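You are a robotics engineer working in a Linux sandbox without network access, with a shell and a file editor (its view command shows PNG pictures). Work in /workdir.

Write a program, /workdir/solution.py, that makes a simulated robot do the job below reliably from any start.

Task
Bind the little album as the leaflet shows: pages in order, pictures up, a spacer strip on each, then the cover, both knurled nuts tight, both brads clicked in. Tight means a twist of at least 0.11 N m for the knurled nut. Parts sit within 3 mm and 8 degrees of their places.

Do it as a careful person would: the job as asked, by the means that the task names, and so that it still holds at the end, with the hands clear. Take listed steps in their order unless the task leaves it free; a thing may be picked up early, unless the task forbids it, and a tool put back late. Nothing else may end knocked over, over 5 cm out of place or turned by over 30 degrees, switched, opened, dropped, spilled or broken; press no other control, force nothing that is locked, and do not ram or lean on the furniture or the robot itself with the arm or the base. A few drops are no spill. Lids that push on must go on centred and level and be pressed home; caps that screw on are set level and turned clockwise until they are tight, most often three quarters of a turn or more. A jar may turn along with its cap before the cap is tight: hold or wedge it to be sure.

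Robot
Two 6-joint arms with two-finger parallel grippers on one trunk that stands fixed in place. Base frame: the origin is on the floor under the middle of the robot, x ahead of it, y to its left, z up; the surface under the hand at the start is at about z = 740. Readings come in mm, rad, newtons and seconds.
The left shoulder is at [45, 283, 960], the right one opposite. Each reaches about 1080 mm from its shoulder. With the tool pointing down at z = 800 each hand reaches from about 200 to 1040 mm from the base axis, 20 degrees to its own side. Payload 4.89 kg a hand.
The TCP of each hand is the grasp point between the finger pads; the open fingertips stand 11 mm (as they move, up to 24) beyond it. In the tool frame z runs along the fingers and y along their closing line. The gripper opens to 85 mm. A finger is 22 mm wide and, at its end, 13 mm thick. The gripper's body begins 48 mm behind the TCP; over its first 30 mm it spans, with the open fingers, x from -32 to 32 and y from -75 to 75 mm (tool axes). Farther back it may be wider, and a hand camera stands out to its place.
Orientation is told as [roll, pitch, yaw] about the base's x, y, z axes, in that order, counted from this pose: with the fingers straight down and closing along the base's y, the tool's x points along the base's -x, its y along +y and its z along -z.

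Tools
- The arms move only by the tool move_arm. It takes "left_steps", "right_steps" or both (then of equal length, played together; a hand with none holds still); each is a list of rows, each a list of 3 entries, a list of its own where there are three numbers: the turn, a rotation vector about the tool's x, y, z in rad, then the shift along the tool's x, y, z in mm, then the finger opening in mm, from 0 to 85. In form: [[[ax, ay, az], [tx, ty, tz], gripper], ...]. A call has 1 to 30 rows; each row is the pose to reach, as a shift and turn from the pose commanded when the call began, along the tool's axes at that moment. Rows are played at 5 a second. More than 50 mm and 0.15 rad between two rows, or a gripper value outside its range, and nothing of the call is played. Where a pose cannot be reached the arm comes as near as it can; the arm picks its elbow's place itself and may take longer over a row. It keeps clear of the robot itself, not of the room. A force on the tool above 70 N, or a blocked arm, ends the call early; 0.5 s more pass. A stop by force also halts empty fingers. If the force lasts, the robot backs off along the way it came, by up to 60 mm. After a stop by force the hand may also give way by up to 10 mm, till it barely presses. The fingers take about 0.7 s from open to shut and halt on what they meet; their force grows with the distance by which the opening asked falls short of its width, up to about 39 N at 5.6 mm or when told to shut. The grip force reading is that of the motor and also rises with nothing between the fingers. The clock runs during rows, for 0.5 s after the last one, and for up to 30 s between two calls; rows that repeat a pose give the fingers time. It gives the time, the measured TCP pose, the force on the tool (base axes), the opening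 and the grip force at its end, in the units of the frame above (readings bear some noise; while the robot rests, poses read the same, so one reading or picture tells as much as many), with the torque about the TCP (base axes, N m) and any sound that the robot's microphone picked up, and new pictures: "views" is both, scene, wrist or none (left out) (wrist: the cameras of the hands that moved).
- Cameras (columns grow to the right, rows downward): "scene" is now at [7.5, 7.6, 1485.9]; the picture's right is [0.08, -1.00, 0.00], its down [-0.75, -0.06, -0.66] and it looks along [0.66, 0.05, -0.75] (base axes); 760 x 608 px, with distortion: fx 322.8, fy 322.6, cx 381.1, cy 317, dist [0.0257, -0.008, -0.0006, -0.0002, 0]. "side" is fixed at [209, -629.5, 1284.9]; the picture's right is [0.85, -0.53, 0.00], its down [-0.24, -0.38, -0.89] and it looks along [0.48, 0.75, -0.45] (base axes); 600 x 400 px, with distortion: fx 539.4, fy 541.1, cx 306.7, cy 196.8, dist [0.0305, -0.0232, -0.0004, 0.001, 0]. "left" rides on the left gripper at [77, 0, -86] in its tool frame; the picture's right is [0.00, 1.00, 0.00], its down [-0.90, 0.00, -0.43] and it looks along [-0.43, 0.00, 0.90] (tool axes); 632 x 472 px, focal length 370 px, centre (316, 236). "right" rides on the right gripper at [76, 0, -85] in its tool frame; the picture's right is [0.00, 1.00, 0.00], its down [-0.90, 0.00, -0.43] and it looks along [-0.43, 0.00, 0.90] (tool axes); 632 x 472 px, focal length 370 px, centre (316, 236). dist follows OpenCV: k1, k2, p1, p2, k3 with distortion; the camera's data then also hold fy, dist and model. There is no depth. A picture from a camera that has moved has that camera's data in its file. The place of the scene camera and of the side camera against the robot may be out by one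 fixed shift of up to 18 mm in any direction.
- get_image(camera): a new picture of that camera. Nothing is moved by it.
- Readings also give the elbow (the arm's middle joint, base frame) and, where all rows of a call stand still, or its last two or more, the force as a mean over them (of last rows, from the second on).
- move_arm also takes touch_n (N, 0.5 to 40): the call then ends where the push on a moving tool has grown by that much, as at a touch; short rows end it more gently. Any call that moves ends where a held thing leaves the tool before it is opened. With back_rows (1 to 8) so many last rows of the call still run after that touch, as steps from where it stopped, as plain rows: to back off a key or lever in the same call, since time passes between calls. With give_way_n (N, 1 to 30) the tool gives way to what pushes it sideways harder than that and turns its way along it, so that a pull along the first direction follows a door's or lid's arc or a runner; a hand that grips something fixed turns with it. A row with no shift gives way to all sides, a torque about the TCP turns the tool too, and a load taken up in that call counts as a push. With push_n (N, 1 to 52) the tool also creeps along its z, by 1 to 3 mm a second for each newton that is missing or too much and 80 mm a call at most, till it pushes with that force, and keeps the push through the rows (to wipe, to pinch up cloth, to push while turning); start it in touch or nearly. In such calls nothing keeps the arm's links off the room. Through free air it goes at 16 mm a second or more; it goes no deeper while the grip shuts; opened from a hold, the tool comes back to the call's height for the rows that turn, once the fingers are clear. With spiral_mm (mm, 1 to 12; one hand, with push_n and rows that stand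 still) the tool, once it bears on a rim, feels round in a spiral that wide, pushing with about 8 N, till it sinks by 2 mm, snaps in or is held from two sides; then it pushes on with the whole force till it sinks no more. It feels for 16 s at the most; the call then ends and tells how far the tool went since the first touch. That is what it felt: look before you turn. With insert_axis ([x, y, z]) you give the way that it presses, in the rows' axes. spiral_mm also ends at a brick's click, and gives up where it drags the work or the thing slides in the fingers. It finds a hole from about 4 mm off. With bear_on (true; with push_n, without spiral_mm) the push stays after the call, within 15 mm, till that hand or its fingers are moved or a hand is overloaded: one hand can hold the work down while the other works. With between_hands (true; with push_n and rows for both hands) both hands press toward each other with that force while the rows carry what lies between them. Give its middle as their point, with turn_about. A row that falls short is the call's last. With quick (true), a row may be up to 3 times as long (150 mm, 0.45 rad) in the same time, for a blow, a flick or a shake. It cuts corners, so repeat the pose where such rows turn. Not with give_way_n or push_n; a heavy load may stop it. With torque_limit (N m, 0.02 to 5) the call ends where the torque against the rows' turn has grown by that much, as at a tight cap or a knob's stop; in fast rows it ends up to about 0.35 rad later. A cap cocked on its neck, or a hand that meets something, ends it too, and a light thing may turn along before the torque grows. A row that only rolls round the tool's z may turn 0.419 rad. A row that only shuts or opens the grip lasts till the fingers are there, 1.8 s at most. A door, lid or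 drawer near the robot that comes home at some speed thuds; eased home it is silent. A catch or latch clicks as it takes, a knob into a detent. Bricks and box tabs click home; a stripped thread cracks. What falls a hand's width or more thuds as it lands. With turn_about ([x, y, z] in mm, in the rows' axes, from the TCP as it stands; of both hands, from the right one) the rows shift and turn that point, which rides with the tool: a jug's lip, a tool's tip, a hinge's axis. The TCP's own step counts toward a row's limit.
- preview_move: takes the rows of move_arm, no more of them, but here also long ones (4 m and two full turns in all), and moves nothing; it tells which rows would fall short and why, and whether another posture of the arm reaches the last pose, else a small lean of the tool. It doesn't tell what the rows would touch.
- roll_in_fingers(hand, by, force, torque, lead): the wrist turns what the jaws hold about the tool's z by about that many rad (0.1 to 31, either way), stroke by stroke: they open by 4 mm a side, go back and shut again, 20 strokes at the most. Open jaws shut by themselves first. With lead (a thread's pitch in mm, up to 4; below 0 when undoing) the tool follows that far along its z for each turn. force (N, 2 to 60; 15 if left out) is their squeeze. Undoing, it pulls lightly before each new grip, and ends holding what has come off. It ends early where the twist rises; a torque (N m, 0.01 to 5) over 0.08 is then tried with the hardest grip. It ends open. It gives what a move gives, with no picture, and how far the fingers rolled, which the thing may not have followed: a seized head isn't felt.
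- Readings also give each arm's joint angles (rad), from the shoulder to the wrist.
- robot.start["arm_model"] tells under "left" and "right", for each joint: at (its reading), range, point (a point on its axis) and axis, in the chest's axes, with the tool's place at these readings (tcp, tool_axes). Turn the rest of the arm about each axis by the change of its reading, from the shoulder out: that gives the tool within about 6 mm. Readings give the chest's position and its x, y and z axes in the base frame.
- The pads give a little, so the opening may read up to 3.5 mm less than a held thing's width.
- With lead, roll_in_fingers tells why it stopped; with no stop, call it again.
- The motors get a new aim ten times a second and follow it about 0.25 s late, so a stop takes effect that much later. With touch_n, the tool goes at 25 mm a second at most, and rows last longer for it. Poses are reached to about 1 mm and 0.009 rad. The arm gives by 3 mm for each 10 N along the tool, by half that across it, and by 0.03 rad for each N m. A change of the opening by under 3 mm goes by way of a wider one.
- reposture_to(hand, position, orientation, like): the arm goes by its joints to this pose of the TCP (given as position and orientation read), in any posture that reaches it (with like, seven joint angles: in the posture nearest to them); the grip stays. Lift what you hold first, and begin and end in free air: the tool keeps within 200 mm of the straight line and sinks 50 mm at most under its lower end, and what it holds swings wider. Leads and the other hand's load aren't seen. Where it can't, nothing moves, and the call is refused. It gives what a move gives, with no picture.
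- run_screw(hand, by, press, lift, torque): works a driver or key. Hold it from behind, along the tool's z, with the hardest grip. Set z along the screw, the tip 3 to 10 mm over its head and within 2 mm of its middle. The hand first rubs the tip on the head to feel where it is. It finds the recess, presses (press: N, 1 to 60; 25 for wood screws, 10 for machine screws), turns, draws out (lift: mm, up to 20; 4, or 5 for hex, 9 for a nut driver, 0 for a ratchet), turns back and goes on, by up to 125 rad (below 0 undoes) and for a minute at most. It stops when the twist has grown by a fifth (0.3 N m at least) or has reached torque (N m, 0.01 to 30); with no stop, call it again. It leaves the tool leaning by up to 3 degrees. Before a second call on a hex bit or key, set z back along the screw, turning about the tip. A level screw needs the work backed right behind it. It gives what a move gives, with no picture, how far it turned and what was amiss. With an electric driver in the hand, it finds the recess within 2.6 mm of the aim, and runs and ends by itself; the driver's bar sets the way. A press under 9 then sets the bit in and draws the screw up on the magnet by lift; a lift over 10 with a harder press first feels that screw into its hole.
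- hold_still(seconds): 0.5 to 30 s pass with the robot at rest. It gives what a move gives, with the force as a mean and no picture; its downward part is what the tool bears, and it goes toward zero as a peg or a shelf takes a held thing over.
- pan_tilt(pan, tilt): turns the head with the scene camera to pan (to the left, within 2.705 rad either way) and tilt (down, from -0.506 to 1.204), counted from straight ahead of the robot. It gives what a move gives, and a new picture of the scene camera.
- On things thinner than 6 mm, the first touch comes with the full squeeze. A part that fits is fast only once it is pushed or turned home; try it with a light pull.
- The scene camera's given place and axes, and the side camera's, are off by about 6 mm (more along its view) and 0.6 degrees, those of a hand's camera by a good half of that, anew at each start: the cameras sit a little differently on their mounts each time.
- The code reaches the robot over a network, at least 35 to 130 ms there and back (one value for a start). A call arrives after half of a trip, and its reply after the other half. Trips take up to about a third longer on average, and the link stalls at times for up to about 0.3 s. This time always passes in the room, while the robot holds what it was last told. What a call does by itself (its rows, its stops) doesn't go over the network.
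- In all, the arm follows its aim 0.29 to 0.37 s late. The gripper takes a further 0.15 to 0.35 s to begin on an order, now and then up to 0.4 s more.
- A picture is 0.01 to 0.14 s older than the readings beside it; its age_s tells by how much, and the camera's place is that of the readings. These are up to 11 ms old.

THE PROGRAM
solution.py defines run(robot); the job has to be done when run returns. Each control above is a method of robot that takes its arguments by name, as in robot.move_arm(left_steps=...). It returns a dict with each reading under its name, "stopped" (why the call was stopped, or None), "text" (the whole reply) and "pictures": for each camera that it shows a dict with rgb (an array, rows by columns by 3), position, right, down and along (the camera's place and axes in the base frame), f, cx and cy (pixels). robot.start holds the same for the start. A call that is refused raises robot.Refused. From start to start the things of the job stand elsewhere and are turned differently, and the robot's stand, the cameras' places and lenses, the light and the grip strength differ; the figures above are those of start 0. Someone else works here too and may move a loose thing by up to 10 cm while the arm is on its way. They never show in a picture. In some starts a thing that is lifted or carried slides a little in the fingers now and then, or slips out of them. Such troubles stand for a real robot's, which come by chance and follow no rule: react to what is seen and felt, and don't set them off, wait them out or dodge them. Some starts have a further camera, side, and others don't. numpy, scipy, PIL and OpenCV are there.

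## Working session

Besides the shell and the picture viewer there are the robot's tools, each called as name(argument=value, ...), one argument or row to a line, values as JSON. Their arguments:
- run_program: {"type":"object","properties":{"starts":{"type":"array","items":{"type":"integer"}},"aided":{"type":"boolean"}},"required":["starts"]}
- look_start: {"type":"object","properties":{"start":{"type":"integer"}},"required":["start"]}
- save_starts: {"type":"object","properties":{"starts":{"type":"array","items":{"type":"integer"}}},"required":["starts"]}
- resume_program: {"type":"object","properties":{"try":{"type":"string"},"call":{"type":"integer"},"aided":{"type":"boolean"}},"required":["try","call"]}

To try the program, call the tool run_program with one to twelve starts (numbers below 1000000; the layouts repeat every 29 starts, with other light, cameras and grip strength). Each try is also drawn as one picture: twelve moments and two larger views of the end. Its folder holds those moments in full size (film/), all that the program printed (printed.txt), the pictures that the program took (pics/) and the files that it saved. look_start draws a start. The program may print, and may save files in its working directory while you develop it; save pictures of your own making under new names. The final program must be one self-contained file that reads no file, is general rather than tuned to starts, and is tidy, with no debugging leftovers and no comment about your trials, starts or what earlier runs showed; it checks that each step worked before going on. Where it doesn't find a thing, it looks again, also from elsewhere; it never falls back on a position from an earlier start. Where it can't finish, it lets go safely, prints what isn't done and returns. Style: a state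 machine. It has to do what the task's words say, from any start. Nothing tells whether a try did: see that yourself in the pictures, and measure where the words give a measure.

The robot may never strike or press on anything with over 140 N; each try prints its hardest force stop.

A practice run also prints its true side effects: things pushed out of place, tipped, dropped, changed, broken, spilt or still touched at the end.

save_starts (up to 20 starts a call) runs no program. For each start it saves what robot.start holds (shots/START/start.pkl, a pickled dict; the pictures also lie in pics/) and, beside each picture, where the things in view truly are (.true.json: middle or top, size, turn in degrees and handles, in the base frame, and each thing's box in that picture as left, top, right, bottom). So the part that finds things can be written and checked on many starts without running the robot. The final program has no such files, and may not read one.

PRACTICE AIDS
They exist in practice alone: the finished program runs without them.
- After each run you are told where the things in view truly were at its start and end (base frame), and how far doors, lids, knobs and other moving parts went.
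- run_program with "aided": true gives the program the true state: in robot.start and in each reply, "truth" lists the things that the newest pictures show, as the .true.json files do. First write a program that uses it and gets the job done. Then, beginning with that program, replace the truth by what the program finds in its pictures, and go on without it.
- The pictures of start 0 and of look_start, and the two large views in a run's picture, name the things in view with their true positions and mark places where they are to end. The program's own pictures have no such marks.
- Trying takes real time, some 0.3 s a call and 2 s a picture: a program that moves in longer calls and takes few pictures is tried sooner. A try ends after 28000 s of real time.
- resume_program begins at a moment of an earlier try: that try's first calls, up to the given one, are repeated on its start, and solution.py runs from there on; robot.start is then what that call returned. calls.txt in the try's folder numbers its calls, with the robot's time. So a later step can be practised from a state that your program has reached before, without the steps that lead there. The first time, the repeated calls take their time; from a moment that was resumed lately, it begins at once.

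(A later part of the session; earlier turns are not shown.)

```bash
cd /workdir && for f in $(grep -l "measure start" runs/*/log.txt); do echo $f; grep "\* measure" $f | cut -c1-230; done | head -70
```

```text
runs/023_start35/log.txt
 * measure start [(-90.0, 793.0), (91.0, 801.0)] [ 0.02 -0.01 -0.02 -0.02  0.02 -0.03]
 * measure 0.050 hand turned 0 w 23.300 23.300 g 27.400 T -0.090 [-0.04 -0.03] stopped in row 2 (ri [] [(-89.0, 793.0), (91.0, 801.0)]
 * measure 0.080 hand turned 2 w 23.000 23.000 g 28.000 T -0.050 [-0.01 -0.01] stopped in row 3 (ri [] [(-90.0, 793.0), (91.0, 801.0)]
 * measure 0.110 hand turned 22 w 23.000 21.300 g 27.300 T -0.080 [-0.03 -0.05] stopped in row 11 (r [] [(-90.0, 793.0), (90.0, 801.0)]
 * measure 0.140 hand turned 4 w 21.100 21.100 g 27.500 T -0.070 [-0.03  0.04] stopped in row 4 (ri [] [(-90.0, 793.0), (86.0, 801.0)]
 * measure 0.170 hand turned 7 w 21.400 21.400 g 28.000 T -0.040 [-0.05 -0.02] stopped in row 4 (ri [] [(-91.0, 793.0), (80.0, 801.0)]
 * measure 0.200 hand turned 9 w 21.000 21.000 g 28.000 T -0.050 [-0.03  0.01] stopped in row 6 (ri [] [(-90.0, 793.0), (71.0, 801.0)]
 * measure 0.240 hand turned 12 w 21.300 21.300 g 27.600 T -0.110 [-0.06 -0.03] stopped in row 7 (ri [] [(-90.0, 793.0), (60.0, 801.0)]
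 * measure 0.280 hand turned 10 w 21.100 21.900 g 28.000 T -0.030 [-0.02 -0.02] stopped in row 6 (ri [] [(-91.0, 793.0), (51.0, 801.0)]
 * measure 0.330 hand turned 19 w 22.000 22.000 g 27.600 T -0.020 [0.01 0.01] stopped in row 11 (r [] [(-91.0, 792.0), (31.0, 801.0)]
 * measure 0.400 hand turned 68 w 21.600 23.200 g 28.000 T 0.150 [0.15 0.1 ]  [] [(-91.0, 792.0), (26.0, 801.0)]
 * measure 0.500 hand turned 69 w 23.300 21.800 g 27.700 T 0.070 [0.02 0.  ]  [] [(-89.0, 792.0), (26.0, 801.0)]
 * measure 0.600 hand turned 68 w 21.700 23.100 g 27.700 T 0.170 [0.13 0.11]  [] [(-90.0, 792.0), (22.0, 801.0)]
 * measure start [(-90.0, 792.0), (158.0, 801.0)] [ 0.03  0.   -0.02  0.03 -0.01  0.  ]
 * measure roll 0.110 ['fingers rolled: 0.017', 'strokes: 2', 'stopped: the twist at the wrist rose to the torque asked for'] [(-90.0, 792.0), (151.0, 801.0)]
 * measure roll 0.130 ['fingers rolled: 0.017', 'strokes: 2', 'stopped: the twist at the wrist rose to the torque asked for'] [(-89.0, 792.0), (144.0, 801.0)]
 * measure roll 0.180 ['fingers rolled: 0.017', 'strokes: 2', 'stopped: the twist at the wrist rose to the torque asked for'] [(-90.0, 792.0), (134.0, 801.0)]
 * measure 0.050 hand turned 1 w 21.200 21.200 g 27.600 T -0.050 [-0.05 -0.03] stopped in row 2 (ri [] [(-90.0, 792.0), (134.0, 801.0)]
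 * measure 0.080 hand turned 2 w 21.000 21.400 g 27.900 T -0.090 [0.   0.01] stopped in row 3 (ri [] [(-90.0, 792.0), (132.0, 801.0)]
 * measure 0.110 hand turned 2 w 21.100 21.600 g 28.400 T -0.090 [ 0.01 -0.01] stopped in row 3 (ri [] [(-90.0, 792.0), (131.0, 801.0)]
 * measure 0.140 hand turned 2 w 21.400 21.300 g 27.900 T -0.070 [-0.04  0.  ] stopped in row 3 (ri [] [(-90.0, 792.0), (129.0, 801.0)]
 * measure 0.170 hand turned 2 w 21.300 21.400 g 27.700 T -0.030 [-0.06 -0.05] stopped in row 3 (ri [] [(-90.0, 792.0), (127.0, 801.0)]
 * measure 0.200 hand turned 2 w 21.200 21.200 g 27.600 T -0.070 [-0.02 -0.06] stopped in row 3 (ri [] [(-90.0, 792.0), (125.0, 801.0)]
 * measure 0.240 hand turned 3 w 21.300 21.700 g 27.700 T -0.030 [-0.03 -0.02] stopped in row 4 (ri [] [(-90.0, 792.0), (122.0, 801.0)]
 * measure 0.280 hand turned 7 w 21.700 21.700 g 27.600 T -0.050 [0.01 0.01] stopped in row 4 (ri [] [(-91.0, 792.0), (115.0, 801.0)]
 * measure 0.330 hand turned 16 w 21.500 21.500 g 27.900 T -0.020 [-0.03 -0.02] stopped in row 8 (ri [] [(-91.0, 792.0), (101.0, 801.0)]
 * measure 0.400 hand turned 69 w 21.800 23.000 g 27.600 T 0.150 [0.12 0.11]  [] [(-91.0, 792.0), (92.0, 801.0)]
 * measure 0.500 hand turned 69 w 22.500 22.200 g 27.600 T -0.060 [-0.03 -0.03]  [] [(-91.0, 792.0), (90.0, 801.0)]
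 * measure 0.600 hand turned 68 w 21.800 22.900 g 27.500 T 0.170 [0.16 0.09]  [] [(-91.0, 792.0), (88.0, 801.0)]
runs/023_start39/log.txt
 * measure start [(-89.0, 793.0), (19.0, 801.0)] [-0.02  0.    0.01  0.   -0.03 -0.01]
 * measure 0.050 hand turned 3 w 21.500 21.200 g 23.200 T -0.080 [-0.02 -0.02] stopped in row 3 (ri [] [(-90.0, 793.0), (20.0, 802.0)]
 * measure 0.080 hand turned 1 w 21.200 21.200 g 22.900 T -0.080 [-0.03 -0.01] stopped in row 2 (ri [] [(-90.0, 793.0), (19.0, 801.0)]
 * measure 0.110 hand turned 2 w 21.100 21.100 g 22.700 T -0.070 [-0.04 -0.03] stopped in row 3 (ri [] [(-90.0, 793.0), (18.0, 801.0)]
 * measure 0.140 hand turned 4 w 21.100 21.100 g 22.700 T -0.070 [-0.03 -0.02] stopped in row 3 (ri [] [(-90.0, 793.0), (14.0, 801.0)]
 * measure 0.170 hand turned 10 w 21.000 21.500 g 22.700 T -0.070 [-0.02  0.  ] stopped in row 5 (ri [] [(-90.0, 793.0), (5.0, 801.0)]
 * measure 0.200 hand turned 12 w 21.700 20.900 g 23.100 T -0.080 [-0.07 -0.07] stopped in row 8 (ri [] [(-90.0, 793.0), (-8.0, 801.0)]
 * measure 0.240 hand turned 6 w 21.500 21.500 g 23.100 T -0.030 [-0.01 -0.01] stopped in row 4 (ri [] [(-90.0, 793.0), (-13.0, 801.0)]
 * measure 0.280 hand turned 68 w 21.400 22.100 g 22.400 T 0.220 [0.14 0.11]  [] [(-91.0, 793.0), (-31.0, 801.0)]
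 * measure 0.330 hand turned 69 w 22.500 22.700 g 23.000 T 0.070 [0.07 0.03]  [] [(-91.0, 793.0), (-32.0, 801.0)]
 * measure 0.400 hand turned 68 w 22.800 22.000 g 22.900 T 0.160 [0.13 0.09]  [] [(-90.0, 793.0), (-34.0, 801.0)]
 * measure 0.500 hand turned 69 w 22.000 22.900 g 23.200 T 0.100 [0.07 0.08]  [] [(-91.0, 792.0), (-37.0, 801.0)]
 * measure 0.600 hand turned 68 w 22.700 22.200 g 22.700 T 0.240 [0.18 0.13]  [] [(-91.0, 792.0), (-38.0, 801.0)]
 * measure start [(-91.0, 792.0), (-82.0, 801.0)] [-0.01  0.    0.01 -0.02 -0.01 -0.01]
 * measure roll 0.110 ['fingers rolled: 0.175', 'strokes: 2', 'stopped: the twist at the wrist rose to the torque asked for'] [(-90.0, 792.0), (-87.0, 801.0)]
 * measure roll 0.130 ['fingers rolled: 0.017', 'strokes: 2', 'stopped: the twist at the wrist rose to the torque asked for'] [(-90.0, 792.0), (-94.0, 801.0)]
 * measure roll 0.180 ['fingers rolled: 0.017', 'strokes: 2', 'stopped: the twist at the wrist rose to the torque asked for'] [(-90.0, 792.0), (-106.0, 801.0)]
 * measure 0.050 hand turned 0 w 21.100 21.100 g 22.800 T -0.110 [-0.05 -0.02] stopped in row 2 (ri [] [(-90.0, 792.0), (-106.0, 801.0)]
 * measure 0.080 hand turned 1 w 21.200 21.200 g 22.200 T -0.070 [-0.04 -0.02] stopped in row 2 (ri [] [(-90.0, 792.0), (-106.0, 801.0)]
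 * measure 0.110 hand turned 2 w 21.400 21.600 g 23.100 T -0.080 [-0.04 -0.04] stopped in row 3 (ri [] [(-90.0, 792.0), (-107.0, 801.0)]
 * measure 0.140 hand turned 1 w 21.200 21.200 g 23.300 T -0.090 [-0.03 -0.03] stopped in row 3 (ri [] [(-90.0, 792.0), (-109.0, 801.0)]
 * measure 0.170 hand turned 2 w 21.300 21.300 g 22.700 T -0.080 [-0.02 -0.04] stopped in row 3 (ri [] [(-90.0, 792.0), (-110.0, 801.0)]
 * measure 0.200 hand turned 2 w 21.000 21.000 g 23.000 T -0.090 [-0.04 -0.01] stopped in row 3 (ri [] [(-90.0, 792.0), (-112.0, 801.0)]
 * measure 0.240 hand turned 3 w 21.300 21.700 g 23.100 T -0.050 [-0.05 -0.03] stopped in row 3 (ri [] [(-90.0, 792.0), (-114.0, 801.0)]
 * measure 0.280 hand turned 11 w 21.700 21.700 g 23.000 T -0.010 [0. 0.] stopped in row 7 (ri [] [(-91.0, 792.0), (-125.0, 801.0)]
 * measure 0.330 hand turned 69 w 21.700 22.800 g 22.900 T 0.160 [0.05 0.08]  [] [(-91.0, 792.0), (-134.0, 801.0)]
 * measure 0.400 hand turned 69 w 22.900 22.000 g 23.300 T -0.050 [-0.04 -0.06]  [] [(-90.0, 792.0), (-133.0, 801.0)]
 * measure 0.500 hand turned 68 w 22.400 22.700 g 23.200 T 0.170 [0.19 0.15]  [] [(-91.0, 792.0), (-137.0, 801.0)]
 * measure 0.600 hand turned 69 w 22.900 22.000 g 23.100 T -0.030 [-0.02 -0.03]  [] [(-90.0, 792.0), (-138.0, 801.0)]
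runs/023_start42/log.txt
 * measure start [(-90.0, 793.0), (82.0, 801.0)] [ 0.02 -0.02 -0.02 -0.01 -0.02 -0.02]
 * measure 0.050 hand turned 1 w 22.700 22.700 g 38.000 T -0.030 [-0.06 -0.01] stopped in row 2 (ri [] [(-89.0, 793.0), (81.0, 801.0)]
 * measure 0.080 hand turned 2 w 22.700 22.700 g 37.800 T -0.090 [-0.06 -0.04] stopped in row 3 (ri [] [(-89.0, 793.0), (80.0, 801.0)]
 * measure 0.110 hand turned 2 w 22.600 22.600 g 38.100 T -0.060 [-0.04 -0.06] stopped in row 3 (ri [] [(-89.0, 793.0), (78.0, 801.0)]
 * measure 0.140 hand turned 2 w 22.800 22.800 g 38.100 T -0.040 [-0.03 -0.04] stopped in row 3 (ri [] [(-89.0, 793.0), (75.0, 801.0)]
 * measure 0.170 hand turned 4 w 23.000 23.000 g 37.900 T -0.100 [-0.06 -0.03] stopped in row 4 (ri [] [(-89.0, 793.0), (71.0, 801.0)]
 * measure 0.200 hand turned 8 w 22.800 22.800 g 37.500 T -0.060 [-0.05 -0.03] stopped in row 5 (ri [] [(-90.0, 793.0), (63.0, 801.0)]
 * measure 0.240 hand turned 6 w 22.800 22.800 g 37.500 T -0.070 [-0.06 -0.05] stopped in row 4 (ri [] [(-90.0, 793.0), (57.0, 801.0)]
 * measure 0.280 hand turned 12 w 22.800 22.800 g 38.100 T -0.150 [-0.04 -0.04] stopped in row 7 (ri [] [(-90.0, 793.0), (45.0, 801.0)]
```

```bash
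cd /workdir && cat dev/replay.py | head -40; sed -n 1,62p runs/031_start62/log.txt | cut -c1-150 | grep -v "survey " | head -48
```

```text
# exec after dev/off.py: rebuild the views of a recorded run
class Run:
    def __init__(s, name):
        s.dir='/workdir/runs/'+name; s.C=load(s.dir); s.F=pickle.load(open(s.dir+'/frames.pkl','rb'))
    def frame(s, n):
        return [f for f in s.F if f[0]<=n][-1]
    def arm(s, n, side=None):
        name,kw,r,tag=s.C[n]; side=side or ('left' if 'left_steps' in kw else 'right')
        A=Arm(types.SimpleNamespace(start=s.C[0][2]),side)
        for sd,eye,board,felt in s.frame(n)[1]:
            if sd==side: A.eye=eye; A.rebase(board); A.felt=felt
        A.read(r); A.aim=A.tcp.copy()
        return A
    def view(s,n): return View(s.arm(n))
    def bench(s,n):
        b=Bench(); b.placed=[(LEAFLET_STEPS[i],p) for i,p in s.frame(n)[2]]; b.refresh(); return b
def evid(v,kind,bench,place,size=300):
    layers,w=v.evidence(kind,bench)
    im=np.dstack([layers[...,0]*w, (1-w)*0.4+layers[...,0]*w, layers[...,0]*w])*255
    old=v.image; v.image=im; o=overlay(v,kind,place,size=size); v.image=old
    return o
LOCATE_BOARD  #1
CALIBRATE  #1
   #1 t2 l n6 g85  [457.3, 346.6, 967.9] [-0.002, -0.002, 0.0] w 85.2 0.1 F [-0.6, 0.7, -0.1] Tz 0.03 
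   #2 t5 r n7 g28 {'views': 'wrist'} [668.0, -93.1, 954.0] [0.002, 0.002, -0.002] w 28.3 0.1 F [0.6, -0.1, 0.1] Tz -0.02 
   #3 t8 r n11 g28 {'views': 'wrist'} [642.5, -66.6, 870.9] [0.0, 0.004, 1.298] w 28.3 0.1 F [-0.2, 0.9, -0.7] Tz 0.01 
   #4 t11 r n12 g28 {'views': 'wrist'} [663.0, -142.7, 861.8] [0.403, 0.0, 0.002] w 28.3 0.0 F [-0.4, 0.4, -0.3] Tz -0.02 
   #5 t14 r n12 g28 {'views': 'wrist'} [628.9, -123.7, 872.8] [0.096, -0.03, -1.299] w 28.3 0.1 F [-0.2, 0.7, 0.9] Tz 0.01 
   #6 t17 r n12 g28 {'views': 'wrist'} [688.7, -95.1, 877.3] [-0.004, 0.221, 0.0] w 28.3 0.2 F [0.7, 1.5, 1.1] Tz 0.01 
   #7 t23 r n16 g0  [619.3, -95.7, 788.7] [-0.002, 0.0, 1.548] w 0.2 26.9 F [-0.4, 0.1, 0.1] Tz 0.02 
   #8 t25 r n5 g0 {'touch_n': 3} [619.0, -94.5, 778.8] [-0.002, 0.0, 1.548] w 0.2 26.7 F [0.1, -0.1, 0.7] Tz 0.0 ['stopped in row 5 (right hand): the 
 * cal right [632.88 -94.79 749.55] -0.023 1251 0.982 -0.447
   #9 t26 r n2 g0  [620.2, -95.4, 807.0] [-0.002, 0.0, 1.548] w 0.2 26.9 F [-0.4, 0.1, 0.2] Tz 0.01 
   #10 t29 r n14 g0  [424.2, -528.8, 969.1] [0.0, -0.002, -0.021] w 0.2 26.5 F [0.4, -0.4, -0.3] Tz 0.03 
   #11 t33 l n14 g28 {'views': 'wrist'} [668.3, -93.9, 951.5] [0.0, -0.002, 0.002] w 27.7 0.1 F [0.6, 0.5, 1.1] Tz 0.01 
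   #12 t36 l n11 g28 {'views': 'wrist'} [640.4, -124.3, 875.7] [-0.002, 0.004, -1.302] w 27.7 0.0 F [0.0, 0.2, -0.5] Tz 0.08 
   #13 t39 l n12 g28 {'views': 'wrist'} [663.2, -48.3, 863.5] [-0.403, -0.005, 0.0] w 27.7 0.1 F [-0.1, 1.1, 0.0] Tz -0.01 
   #14 t42 l n12 g28 {'views': 'wrist'} [629.5, -69.2, 873.9] [-0.094, -0.024, 1.304] w 27.7 0.1 F [0.0, 0.1, -0.4] Tz 0.01 
   #15 t45 l n12 g28 {'views': 'wrist'} [689.4, -96.2, 877.2] [-0.002, 0.218, 0.0] w 27.7 0.1 F [0.9, 0.1, 0.5] Tz 0.04 
   #16 t51 l n17 g0  [618.7, -94.8, 788.2] [-0.005, 0.0, -1.581] w 0.0 29.6 F [0.4, -0.8, 0.3] Tz -0.03 
   #17 t53 l n5 g0 {'touch_n': 3} [617.8, -94.8, 778.8] [-0.005, 0.0, -1.58] w 0.0 28.7 F [-0.1, -0.1, 0.1] Tz -0.01 ['stopped in row 5 (left hand): t
 * cal left [632.95 -94.67 748.16] -0.010 1302 0.986 0.944
NEXT_STEP  #18
FIND red page #18
SURVEY red page #18
   #18 t54 l n3 g0  [617.7, -94.6, 814.5] [-0.004, 0.0, -1.58] w 0.0 29.0 F [0.6, 1.1, -0.1] Tz -0.04 
   #19 t57 l n13 g28 {'views': 'wrist'} [509.3, 133.7, 986.1] [0.002, 0.0, -0.01] w 27.9 0.1 F [0.1, -0.3, -0.1] Tz 0.02 
   #20 t59 l n6 g28 {'views': 'wrist'} [709.6, 132.7, 985.2] [0.0, 0.002, -0.01] w 27.9 0.1 F [0.1, 0.4, -0.3] Tz 0.01 
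   #21 t62 l n10 g28  [438.6, 347.1, 969.6] [-0.001, -0.002, -0.01] w 27.9 0.1 F [0.0, -0.5, -0.4] Tz 0.03 
   #22 t65 r n11 g28 {'views': 'wrist'} [505.9, -151.0, 977.8] [-0.002, 0.0, -0.019] w 27.9 0.0 F [1.2, -0.1, 0.7] Tz -0.03 
   #23 t67 r n8 g28 {'views': 'wrist'} [503.1, -404.3, 978.4] [0.002, 0.0, -0.021] w 27.9 0.1 F [1.1, -0.1, 0.7] Tz 0.03 
   #24 t69 r n6 g28 {'views': 'wrist'} [701.3, -405.8, 976.9] [0.0, 0.002, -0.02] w 27.9 0.1 F [-0.3, 0.1, -0.1] Tz 0.02 
   #25 t71 r n8 g28 {'views': 'wrist'} [707.7, -155.1, 983.8] [0.0, 0.0, -0.02] w 27.9 0.1 F [-0.9, 0.6, -0.6] Tz 0.02 
FIND red page #26
   #26 t90 r n13 g28  [424.6, -532.1, 967.9] [0.0, -0.002, -0.019] w 27.9 0.0 F [-0.2, -0.5, 0.1] Tz 0.01 
   #27 t94 l n13 g28 {'views': 'wrist'} [651.1, 168.3, 878.9] [0.0, 0.0, -1.586] w 27.9 0.1 F [0.4, 0.7, 0.0] Tz 0.02 
   #28 t95 l n4 g28 {'views': 'wrist'} [540.1, 169.6, 878.8] [0.001, 0.0, -1.585] w 27.9 0.1 F [0.2, -0.4, 0.6] Tz -0.01 
 * seen red page at [-34.52 294.91  10.6 ] yaw 0.00 tilt 0.00 level True agr 0.95
PLAN red page #29
 * plan left at [-34.52 294.91  26.8 ] ang [-1.57  0.    0.  ] w 56.0 open 68.0 cost 0.4 -> seat [0.  0.  7.1] yaw 0.00 tilt 0.00
PICK red page #29
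   #29 t102 l n4 g68 {'views': 'wrist'} [601.0, 200.7, 803.3] [0.0, 0.0, -1.585] w 68.4 0.0 F [0.1, 0.4, 0.9] Tz 0.0 
 * before [-0.3  -0.54  0.  ] 0.001 0.977
   #30 t104 l n10 g68 {'touch_n': 3} [601.3, 199.5, 776.3] [0.0, 0.0, -1.585] w 68.4 0.1 F [-0.1, -0.2, 0.4] Tz 0.01 
   #31 t106 l n2 g68  [601.7, 201.4, 776.5] [0.0, 0.0, -1.576] w 68.4 0.0 F [-0.1, 0.8, 0.1] Tz -0.01 
   #32 t107 l n2 g68  [601.5, 200.3, 775.3] [0.0, 0.0, -1.576] w 68.4 0.0 F [0.2, 0.8, -0.4] Tz 0.03 
   #33 t108 l n2 g68  [601.5, 200.4, 776.2] [0.0, 0.0, -1.576] w 68.4 0.0 F [-0.5, -1.0, -0.5] Tz 0.0 
   #34 t110 l n1 g48  [601.5, 200.4, 776.3] [0.0, -0.002, -1.583] w 55.9 35.1 F [0.0, -0.4, -1.0] Tz 0.02 
CARRY red page #35
```

```bash
cd /workdir; ls; wc -l src/*.py; cat dev/build.sh; cat tmp/ed1.py
```

```text
__pycache__
dev
pics
runs
shots
solution.py
src
start0
tmp
   88 src/dev_record.py
   98 src/p1_geometry.py
  300 src/p2_models.py
  454 src/p3_vision.py
  190 src/p4_arm.py
  287 src/p5_plans.py
  498 src/p6_job.py
 1915 total
cd /workdir; cat src/p[1-9]*.py src/dev_record.py > solution.py
[ -n "$1" ] && sed -i "s/^DROP = {}/DROP = $1/" solution.py
[ -n "$2" ] && sed -i "s/^TEST = None/TEST = $2/" solution.py
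python -c "import solution" && rm -f log.txt; wc -l solution.py
import re
def sub(f, old, new, count=1):
    s=open(f).read()
    assert s.count(old)>=1, (f, old)
    assert count!=1 or s.count(old)==1, (f, old, s.count(old))
    open(f,'w').write(s.replace(old,new))
P1,P2,P3,P4,P5,P6=['/workdir/src/'+n for n in ('p1_geometry.py','p2_models.py','p3_vision.py','p4_arm.py','p5_plans.py','p6_job.py')]
```

```bash
cd /workdir; cat src/p6_job.py
```

```text
# ---------------------------------------------------------------------------
# The job, as a state machine
# ---------------------------------------------------------------------------

class State(enum.Enum):
    LOCATE_BOARD = enum.auto()
    CALIBRATE = enum.auto()
    NEXT_STEP = enum.auto()
    SURVEY = enum.auto()
    FIND = enum.auto()
    PLAN = enum.auto()
    SHOVE = enum.auto()
    PICK = enum.auto()
    CARRY = enum.auto()
    SET_ASIDE = enum.auto()
    STACK = enum.auto()
    THREAD = enum.auto()
    TIGHTEN = enum.auto()
    CLICK = enum.auto()
    CHECK = enum.auto()
    FINISH = enum.auto()
    GIVE_UP = enum.auto()
    END = enum.auto()


class Job:
    """Each state is a method of the same name that does its work and returns the next state."""

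    HEAD_POSES = [(0.1, 0.85), (0.5, 0.85), (-0.4, 0.85), (0.1, 0.6), (0.1, 1.1)]
    STATIONS = {"right": [(-130, -60), (-130, -310), (70, -310), (70, -60)], "left": [(-130, 230), (70, 230)]}
    MOST_PLANS, MOST_SURVEYS = 14, 4
    SEATING_TORQUE, TIGHT_TORQUES = 0.07, (0.15, 0.22)
    TORQUE_PER_GRIP = 0.0085    # what the pads pass on to a nut without slipping, in N m for each N

    def __init__(self, robot):
        self.robot, self.bench = robot, Bench()
        self.arms = [Arm(robot, side) for side in ("right", "left")]
        self.scene, self.head_poses = robot.start["pictures"]["scene"], list(self.HEAD_POSES)
        self.located = False
        self.guesses = {}       # for each kind, the poses where such a part may lie
        self.kind = None        # the kind of part of the present step
        self.sighting = None    # that part as it was last seen
        self.route = None       # the plan for it
        self.held = None        # its pose in the tool's frame while it is in the fingers
        self.left_at = None     # where it was when it last left the fingers
        self.seat = None        # its place in the album
        self.blocked = False    # whether the album was felt to be higher than it should be
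        self.failed = []        # the grasps that did not work in this step
        self.shove_planners = []
        self.plans = self.surveys = self.looks = 0

    def run(self):
        state = State.LOCATE_BOARD
        while state is not State.END:
            try:
                state = getattr(self, state.name.lower())()
            except (Stuck, self.robot.Refused, ArithmeticError, IndexError, ValueError, cv2.error) as trouble:
                print(f"Stopped in {state.name}: {trouble}")
                state = State.END if state is State.GIVE_UP else State.GIVE_UP

    # -- Helpers -------------------------------------------------------------

    def use(self, arm):
        """Sends the other arm out of the way."""
        for other in self.arms:
            if other is not arm:
                other.park(self.bench)
        self.arm = arm
        return arm

    def use_arm_for(self, x, y):
        """Keeps to the present arm if that can point straight down at this spot."""
        return self.use(min(self.arms, key=lambda arm: 2 * (not arm.reaches_down(x, y)) + (arm is not self.arm)))

    def load(self):
        return apply(self.held, self.kind.points)

    def look_again_at(self, place):
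        self.guesses[self.kind].insert(0, place)
        return State.FIND

    def let_go(self):
        """Opens the fingers a little and returns where the part then is."""
        self.left_at, self.held = self.arm.tcp @ self.held, None
        self.arm.grip(min(self.route.grasp.width + 8, WIDEST))
        return self.left_at

    def after_drop(self):
        """A part that fell over the album may have come down on the posts."""
        place = self.let_go()
        self.left_at = levelled(place, min(self.bench.support(self.kind, place), self.bench.album()[5]) + self.kind.rest)
        self.arm.rise(40)
        return State.CHECK if self.kind.flat and norm(self.left_at[:2, 3]) < 120 else self.look_again_at(self.left_at)

    def touch_height(self, x, y, highest, lowest):
        """The height at which the shut fingers touch something at this spot."""
        arm, tip = self.arm, tip_reach(0)
        starts = [pose([x, y, highest + tip + 6], hand_axes(yaw)) for yaw in (-math.pi / 2, math.pi / 2)]
        start = min(starts, key=lambda start: 9 * (not arm.reaches(start)) + effort(arm, arm.aim, start))
        arm.travel(start, self.bench, opening=0.0)
        arm.lower(lowest + tip, touch=3)
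        return arm.tcp[2, 3] - tip

    # -- Finding the board ---------------------------------------------------

    def locate_board(self):
        votes, board = board_from_scene(self.scene) if self.scene else (0.0, None)
        self.scene = None
        if votes > 2.5:
            for arm in self.arms:
                arm.rebase(inv(arm.board) @ board)
            self.located = True
            return State.CALIBRATE
        if not self.head_poses:
            raise Stuck("the project board was not found")
        for arm in self.arms:
            arm.move(inv(arm.board) @ pose([400, arm.sign * 450, 1080], hand_axes(0)))
        pan, down = self.head_poses.pop(0)
        self.scene = self.robot.pan_tilt(pan=pan, tilt=down)["pictures"]["scene"]
        return State.LOCATE_BOARD

    def calibrate(self):
        """Each arm measures the board, and its own camera's mount, from several sides of the jig."""
        for arm in self.arms:
            self.use(arm)
            jig = np.zeros(3)
            views = [arm.look(self.bench, jig, 300, 0)]
            felt = corners(np.arange(-170, 90, 4), np.arange(-300, 80, 4), [0])[:, None]
            in_view = views[0].sample(np.uint8(views[0].free), felt) > 0
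            arm.felt = np.median(views[0].sample(log_tints(views[0].image), felt)[in_view], axis=0)
            views[0].update()
            score, shift = jig_from_view(views[0])
            if score < 0.6:
                return State.LOCATE_BOARD
            arm.rebase(shift)
            for distance, yaw, lean in ((215, -1.3, (0, 0)), (215, 0, (-0.4, 0)), (215, 1.3, (0, -0.1)), (230, 0, (0, 0.22))):
                views.append(arm.look(self.bench, jig, distance, arm.sign * yaw, lean=(arm.sign * lean[0], lean[1])))
            for reaches in ((14, 10, 6, 3), (6, 3, 2), (3, 2)):
                for view in views:
                    view.update()
                numbers, count, share = fit_board(views, self.bench, np.array([5, 5, 5, 0.6, 0.6, 0.6, 10, 10, 1, 3]), reaches)
                arm.eye = arm.eye @ nudge(numbers[:6])
                arm.rebase(board_shift(numbers[6:]))
            if count < 300 or share < 0.7:
                arm.eye = arm.stated_eye.copy()
                return State.LOCATE_BOARD
            error = self.touch_height(-14, 0, BACK_COVER_TOP + 4, BACK_COVER_TOP - 4) - BACK_COVER_TOP
            note("cal", arm.side, arm.board[:3, 3], heading(arm.board), count, share, error)
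            if abs(error) < 2.5:
                arm.rebase(pose(UP * error))
                arm.eye = pose(-UP * error) @ arm.eye
        return State.NEXT_STEP

    def follow_board(self, view):
        """Keeps up with the board if it has been nudged."""
        numbers, count, share = fit_board([view], self.bench, np.array([1e-3] * 6 + [4, 4, 1e-3, 1]), (8, 4, 2))
        note("board", numbers[6:], count, share)
        if count > 60 and share > 0.7 and norm(numbers[6:8]) + 0.4 * abs(numbers[9]) > 0.9:
            for arm in self.arms:
                arm.rebase(board_shift(numbers[6:]))
            view.update()

    # -- Finding a part ------------------------------------------------------

    def next_step(self):
        if len(self.bench.placed) == len(LEAFLET_STEPS):
            return State.FINISH
        self.kind = LEAFLET_STEPS[len(self.bench.placed)]
        self.seat = self.bench.seats(self.kind)[0]
        self.failed, self.shove_planners = [], [plan_drag, plan_push]
        self.plans = self.surveys = self.looks = 0
        return State.FIND

    def survey(self):
        """Looks over the whole table, each time from other places, and notes where the parts seem to lie."""
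        if self.surveys == self.MOST_SURVEYS:
            raise Stuck(f"no {self.kind.name} was found")
        yaw, shift = [(0, (0, 0)), (0.7, (-40, 60)), (-0.7, (40, -60)), (0, (90, 0))][self.surveys]
        self.surveys += 1
        views = []
        for arm in sorted(self.arms, key=lambda arm: arm is not self.arm):
            self.use(arm)
            views += [arm.look(self.bench, np.r_[np.add(station, shift), 0], 330, yaw) for station in self.STATIONS[arm.side]]
        self.bench.note_loose(views, np.zeros(3), 700)
        for kind in {kind for kind in LEAFLET_STEPS[len(self.bench.placed):] if kind.flat == self.kind.flat}:
            heights = [kind.rest + z for z in ((RAIL_TOP,) if kind.family == "page" else (-BOARD_THICKNESS, 3))]
            found = spot(kind, views, self.bench, np.zeros(3), 520, heights)
            found.sort(key=lambda pair: (pair[0] < 0.65, norm(pair[1][:2, 3]) if kind is STRIP else -pair[0]))
            note("survey", kind.name, [(round(score, 2), place[:2, 3]) for score, place in found])
            self.guesses[kind] = [place for _, place in found]
        return State.FIND

    def close_views(self, guess):
        """Two views of a spot, each time from other places, and the hand's yaw in them.

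        Beside the album, both are taken from the outside."""
        kind, centre = self.kind, guess[:3, 3]
        arm = self.use(self.arms[int(centre[1] > 70)])
        if kind.flat:
            middle = arm.free_yaw(pose(centre, hand_axes(0)))
            distance, askew = ((210, 0), (230, 0), (220, 0.25), (240, -0.25))[self.looks % 4]
            yaw = middle + wrap(heading(guess) + math.pi / 2 - middle, math.pi) + askew
        else:
            distance, yaw = 180, (0, 0.8, -0.8)[self.looks % 3]
        way = self.bench.off_album(centre)
        x, y = 0.3 * unit(way) * (norm(way) < 40)
        self.looks += 1
        return [arm.look(self.bench, centre, distance, yaw, aside, (-y, x)) for aside in (-55, 55)], yaw

    def find(self):
        """Looks closely at the next spot where the part may lie. It asks for less once the table has been searched in vain."""
        kind, bench = self.kind, self.bench
        if not self.guesses.get(kind):
            return State.SURVEY
        guess = self.guesses[kind].pop(0)
        top, leniency = guess[:3, 2], 0.07 * max(self.surveys - 1, 0)
        for _ in range(3):
            centre = guess[:3, 3]
            views, yaw = self.close_views(guess)
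            self.sighting = sight(kind, views, bench, centre, top, 0.55 - leniency)
            note("seen", kind.name, self.sighting)
            if self.sighting is None or not bench.may_hold_parts(*self.sighting.place[:2, 3]):
                break
            guess = self.sighting.place
            if norm(guess[:2, 3] - centre[:2]) < 22 and (not kind.flat or abs(wrap(heading(guess) + math.pi / 2 - yaw, math.pi)) < 0.6):
                if self.sighting.agreement < (0.7 if self.sighting.level else 0.62) - leniency:
                    break
                bench.note_loose(views, centre, 110, but=(kind, guess))
                self.guesses[kind] = [other for other in self.guesses[kind] if norm(other[:2, 3] - guess[:2, 3]) > 12]
                return State.PLAN
        return State.FIND

    def plan(self):
        kind, sighting, bench = self.kind, self.sighting, self.bench
        self.plans += 1
        if self.plans > self.MOST_PLANS:
            raise Stuck(f"the {kind.name} could not be put in its place")
        seat = self.seat_under(sighting.place)
        if seat is not None and not self.blocked:
            self.seat, self.left_at = seat, sighting.place
            return State.TIGHTEN if kind is NUT else State.CHECK
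        if self.blocked and norm((sighting.place - self.seat)[:2, 3]) > 90:
            return State.CHECK
        for grid in (bench.cautious, bench.fixed):
            options = grasps(kind, sighting.place, self.arms, bench, grid, self.failed)
            direct = plan_to_seat(kind, sighting, options, bench, grid) if len(self.failed) < 3 else None
            self.route = direct or plan_aside(kind, sighting, options, self.arms, bench)
            if self.route:
                note("plan", self.route)
                self.seat, self.blocked = self.route.goal if self.route.to_seat else self.seat, False
                return State.PICK
            for planner in self.shove_planners:
                self.route = planner(kind, sighting.place, self.arms, bench, grid)
                if self.route:
                    note("shove", self.route.drags, self.route.start[:3, 3], hand_angles(self.route.start), self.route.end[:3, 3])
                    self.shove_planners.reverse()
                    return State.SHOVE
        return State.CHECK if self.blocked else State.FIND

    # -- Taking and carrying -------------------------------------------------

    def shove(self):
        """Slides a part into the open with the shut fingertips."""
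        start, end, drags = self.route.start, self.route.end, self.route.drags
        arm, place = self.use(self.route.arm), self.sighting.place
        above = at_height(start, apply(place, self.kind.points)[:, 2].max() + tip_reach(0) + 10)
        arm.travel(above, self.bench, opening=0.0)
        arm.settle(above, within=0.9, tries=1)
        arm.lower(start[2, 3] - 3 * drags, touch=3)
        if arm.tcp[2, 3] > start[2, 3] + (8 if drags else 3):
            return self.look_again_at(place)
        if drags:
            arm.move(at_height(end, arm.aim[2, 3]), step=2.0, push_n=4)
        else:
            arm.settle(start, within=0.9, upright=0.45)
            arm.move(shifted(arm.aim, (end - start)[:3, 3]), step=4.0, touch_n=4)
        return self.look_again_at(shifted(place, (arm.tcp - start)[:3, 3] * [1, 1, 0]))

    def pick(self):
        """Makes sure from above that the part is still there, comes down on it and grips it."""
        kind, place, grasp, bench = self.kind, self.sighting.place, self.route.grasp, self.bench
        arm, height = self.use(grasp.arm), grasp.frame[2, 3]
        over_part = apply(place, kind.points)[:, 2].max() + tip_reach(grasp.opening) + 12
        above = at_height(grasp.frame, max(height + 28, over_part, bench.safe_height(grasp.frame, hand_points(grasp.opening))))
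        arm.travel(above, bench, opening=grasp.opening, views="wrist")
        matcher = Matcher(kind, [View(arm)], bench, place)
        now = matcher.refine(place, [5, 5, 0, 0, 0, 10 * kind.flat], (3, 1), axes=np.eye(3))
        note("before", now[:3, 3] - place[:3, 3], norm(turn_vector(inv(place) @ now)), matcher.agreement(now, unseen=2.0))
        moved = norm(now[:3, 3] - place[:3, 3]) > 3 or norm(turn_vector(inv(place) @ now)) > 0.08
        if moved or matcher.agreement(now, unseen=1.0) < 0.75 * min(self.sighting.agreement, 0.75):
            self.failed.append(grasp.frame)
            return self.look_again_at(place)
        arm.settle(above, within=0.9, tries=1)
        advance = tip_reach(grasp.width) - tip_reach(grasp.opening)
        if arm.lower(height - (advance + 3 if grasp.handle.raised else 0.3), touch=3):
            height = arm.tcp[2, 3] + advance - 0.3
        if height > grasp.frame[2, 3] + 2.2:
            self.failed.append(grasp.frame)
            return self.look_again_at(place)
        arm.settle(at_height(grasp.frame, height), within=0.8, upright=0.45, tries=3)
        self.held = inv(grasp.frame) @ place
        if not grasp.handle.raised:
            self.held[[0, 2], 3] = (inv(arm.tcp) @ place)[[0, 2], 3]
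        arm.grip(grasp.width - 8 if self.route.to_seat else 0.0)
        if not arm.holds or (self.route.to_seat and abs(arm.width - grasp.width) > (1.5 if kind.flat else 3)):
            self.failed.append(grasp.frame)
            return self.look_again_at(self.let_go())
        return State.CARRY if self.route.to_seat else State.SET_ASIDE

    def carry(self):
        """Brings the part over its seat and sees how it lies in the fingers."""
        kind, arm, bench = self.kind, self.arm, self.bench
        for _ in range(3):
            frame = self.seat @ inv(self.held)
            hover = at_height(frame, bench.safe_height(frame, np.vstack([hand_points(arm.width), self.load()])))
            arm.travel(hover, bench, self.load(), views="wrist")
            if not arm.holds:
                return self.after_drop()
            view = View(arm)
            expected = view.hand @ self.held
            matcher = Matcher(kind, [view], bench, expected)
            seen = matcher.refine(expected, [8, 0.3, 0, 0, 30 * kind.flat, 0], axes=view.hand[:3, :3])
            slide, swung = norm((seen - expected)[:3, 3]), norm(turn_vector(inv(expected) @ seen))
            note("in hand", (seen - expected)[:3, 3] @ view.hand[:3, :3], swung, matcher.agreement(seen), matcher.cost(expected), matcher.cost(seen))
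            if matcher.agreement(seen) < 0.6:
                break
            if slide < (1.2 if kind.family == "page" else 2.5) and swung < (0.035 if kind.family == "page" else 0.08):
                arm.settle(hover)
                if not arm.holds:
                    return self.after_drop()
                return State.STACK if kind.flat else State.THREAD if kind is NUT else State.CLICK
            self.held = inv(view.hand) @ seen
            if kind.family != "page" or not can_seat(kind, self.route.grasp, self.held, self.seat, bench, bench.fixed):
                break
        return self.reroute()

    def reroute(self):
        """Changes the plan for the held part: it is to be put down and taken afresh."""
        spots, room = clear_spots(self.kind, self.arm.tcp, self.arms, self.bench)
        goal = aside_goal(self.kind, self.arm, self.held, self.route.grasp.width, spots, room, self.bench)
        if goal is None:
            raise Stuck(f"there is no room to put the {self.kind.name} down")
        self.route = Plan(self.route.grasp, goal, False)
        return State.SET_ASIDE

    def set_aside(self):
        """Puts the held part down on the felt. A strip that stands on its edge is then pushed over."""
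        arm, frame = self.arm, self.route.goal @ inv(self.held)
        arm.travel(shifted(frame, 15 * UP), self.bench, self.load())
        if not arm.holds:
            return self.after_drop()
        if arm.lower(frame[2, 3] + 0.3, touch=2.5):
            arm.rise(0.7)
        on_edge = self.kind is STRIP and arm.width < 7
        self.left_at, self.held, self.failed = at_height(arm.tcp @ self.held, self.kind.rest), None, []
        arm.grip(min(arm.width + 8, WIDEST))
        if on_edge:
            raised = at_height(arm.aim, 10.5 + tip_reach(arm.opening))
            arm.play(arm.path(arm.aim, raised, 5.0) + [raised @ pose([0, y, 0]) for y in range(0, 17, 4)])
        return self.look_again_at(self.left_at)

    # -- Putting a part in its place -----------------------------------------

    def feed(self, z, slack, force):
        """Lowers the held part to a height of the tool, feeling for the way where it catches. Tells if it got there."""
        arm = self.arm
        for _ in range(3):
            arm.lower(z, touch=4)
            if arm.tcp[2, 3] < z + slack or not arm.holds:
                break
            arm.press(force, spiral_mm=3)
            if arm.tcp[2, 3] < z + slack or not arm.holds:
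                break
        return arm.tcp[2, 3] < z + slack and arm.holds

    def start_over(self):
        """After a part would not go in."""
        if not self.arm.holds:
            return self.look_again_at(self.let_go())
        return self.reroute()

    def stack(self):
        frame = self.seat @ inv(self.held)
        lift = max(0.8, release_lift(self.bench, self.bench.cautious, frame, self.route.grasp.width))
        under_shoulder = COVER_TOP - 0.5 - (self.seat[2, 3] - self.kind.rest)
        if not self.feed(frame[2, 3] + lift, 2.0, 6) and self.arm.holds and self.arm.tcp[2, 3] - frame[2, 3] > min(under_shoulder, 13):
            return self.start_over()
        self.let_go()
        return State.CHECK

    def thread(self):
        """Sets the nut on its post and gives it the first turn. A nut that slides on over the thread has not caught."""
        arm, frame = self.arm, self.seat @ inv(self.held)
        caught = frame[2, 3] + THREAD_START - COVER_TOP
        if not self.feed(caught - 4, 6.0, 5) or arm.tcp[2, 3] < caught - 1.8 or norm((arm.tcp - frame)[:2, 3]) > 5:
            return self.start_over()
        arm.roll(arm.twist(arm.aim) + arm.TWIST_RANGE, lead=THREAD_PITCH, torque_limit=self.SEATING_TORQUE)
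        self.let_go()
        return State.TIGHTEN

    def tighten(self):
        """Runs the nut down stroke by stroke, then turns it slowly until it has twice resisted with the full torque."""
        post, stops = pose([*self.seat[:2, 3], COVER_TOP + 4.5 + tip_reach(22)], hand_axes(0)), 0
        arm = self.use_arm_for(*post[:2, 3])
        if norm((arm.tcp - post)[:3, 3]) > 10:
            arm.travel(shifted(post, 20 * UP), self.bench, opening=31.0)
            arm.lower(post[2, 3], touch=3)
        for _ in range(18):
            arm.roll(arm.twist(arm.aim) - (1.0 if stops else arm.TWIST_RANGE) or 0.01)
            arm.settle(pose(post[:3, 3], hand_axes(hand_angles(arm.aim)[0])), within=0.7)
            arm.grip(0.0 if stops else 14.0)
            if not arm.holds:
                break
            if stops:
                limit = float(np.clip(self.TORQUE_PER_GRIP * arm.grip_force, *self.TIGHT_TORQUES))
                stopped = arm.roll(1.8, step=0.06, lead=THREAD_PITCH, torque_limit=limit)
            else:
                stopped = arm.roll(arm.twist(arm.aim) + arm.TWIST_RANGE, lead=THREAD_PITCH, torque_limit=self.SEATING_TORQUE)
            stops = stops + 1 if "torque" in stopped else 0
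            note("stroke", stops, arm.twist(arm.tcp))
            arm.grip(31.0)
            if stops == 3:
                return State.CHECK
        arm.grip(31.0)
        return self.look_again_at(self.seat)

    def click(self):
        """Presses the brad into its hole until it snaps, or at least holds against a light pull."""
        arm, frame = self.arm, self.seat @ inv(self.held)
        arm.lower(frame[2, 3] - 1, touch=4)
        clicked = "snap" in arm.reply["text"]
        for force in (10, 16):
            if clicked or not arm.holds:
                break
            arm.press(force, spiral_mm=3)
            clicked = "snap" in arm.reply["text"]
        note("brad", clicked, arm.tcp[2, 3] - frame[2, 3])
        if not clicked and arm.holds and arm.tcp[2, 3] < frame[2, 3] + 1.5:
            arm.move(shifted(frame, 1.5 * UP), step=1.0, rest=2)
            clicked = arm.force[2] < -1.8
        if not clicked:
            return self.start_over()
        self.let_go()
        return State.CHECK

    def seat_under(self, place):
        """The seat that a part in this pose lies on or over, if any."""
        for seat in self.bench.seats(self.kind):
            aligned = not self.kind.flat or abs(wrap(heading(place) - heading(seat))) < 0.08
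            if aligned and norm((place - seat)[:2, 3]) < 3.5 and place[2, 3] > seat[2, 3] - 4 and tilt(place) < 0.5:
                return seat
        return None

    def check(self):
        """Feels how high the part lies, presses it home if it hangs, and sees that it is where it belongs."""
        kind, seat = self.kind, self.seat
        top = seat[2, 3] + kind.top
        x, y = (23, 0) if kind.flat else seat[:2, 3]
        arm = self.use_arm_for(x, y)
        excess = self.touch_height(x, y, POST_TOP + 8, top - 4.5) - top
        if excess > 1.2 and kind is not NUT:
            arm.press(8 if kind.flat else 15)
            excess = arm.tcp[2, 3] - tip_reach(0) - top
        self.blocked = excess > 1.5 and kind is not NUT
        view = arm.look(self.bench, seat[:3, 3], 200, hand_angles(arm.aim)[0])
        self.follow_board(view)
        matcher = Matcher(kind, [view], self.bench, seat)
        place = matcher.refine(seat, [5, 5, 0, 0, 0, 10 * kind.flat])
        note("check", kind.name, excess, (place - seat)[:2, 3], wrap(heading(place) - heading(seat)), matcher.agreement(place))
        if not -2.2 < excess < 1.5 or matcher.agreement(place) < 0.65 or self.seat_under(place) is None:
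            return self.look_again_at(self.left_at)
        self.bench.placed.append((kind, seat))
        self.bench.refresh()
        return State.NEXT_STEP

    # -- Ending --------------------------------------------------------------

    def finish(self):
        for arm in sorted(self.arms, key=lambda arm: arm is not self.arm):
            arm.park(self.bench)
        print("The album is bound.")
        return State.END

    def give_up(self):
        left = LEAFLET_STEPS[len(self.bench.placed):]
        print("Not done:", ", ".join(kind.name for kind in left))
        if self.held is not None:
            self.arm.lower(tip_reach(0) - BOARD_THICKNESS, touch=3)
            self.let_go()
        if self.located:
            for arm in sorted(self.arms, key=lambda arm: arm is not self.arm):
                arm.park(self.bench)
        return State.END


def run(robot):
    Job(robot).run()
```

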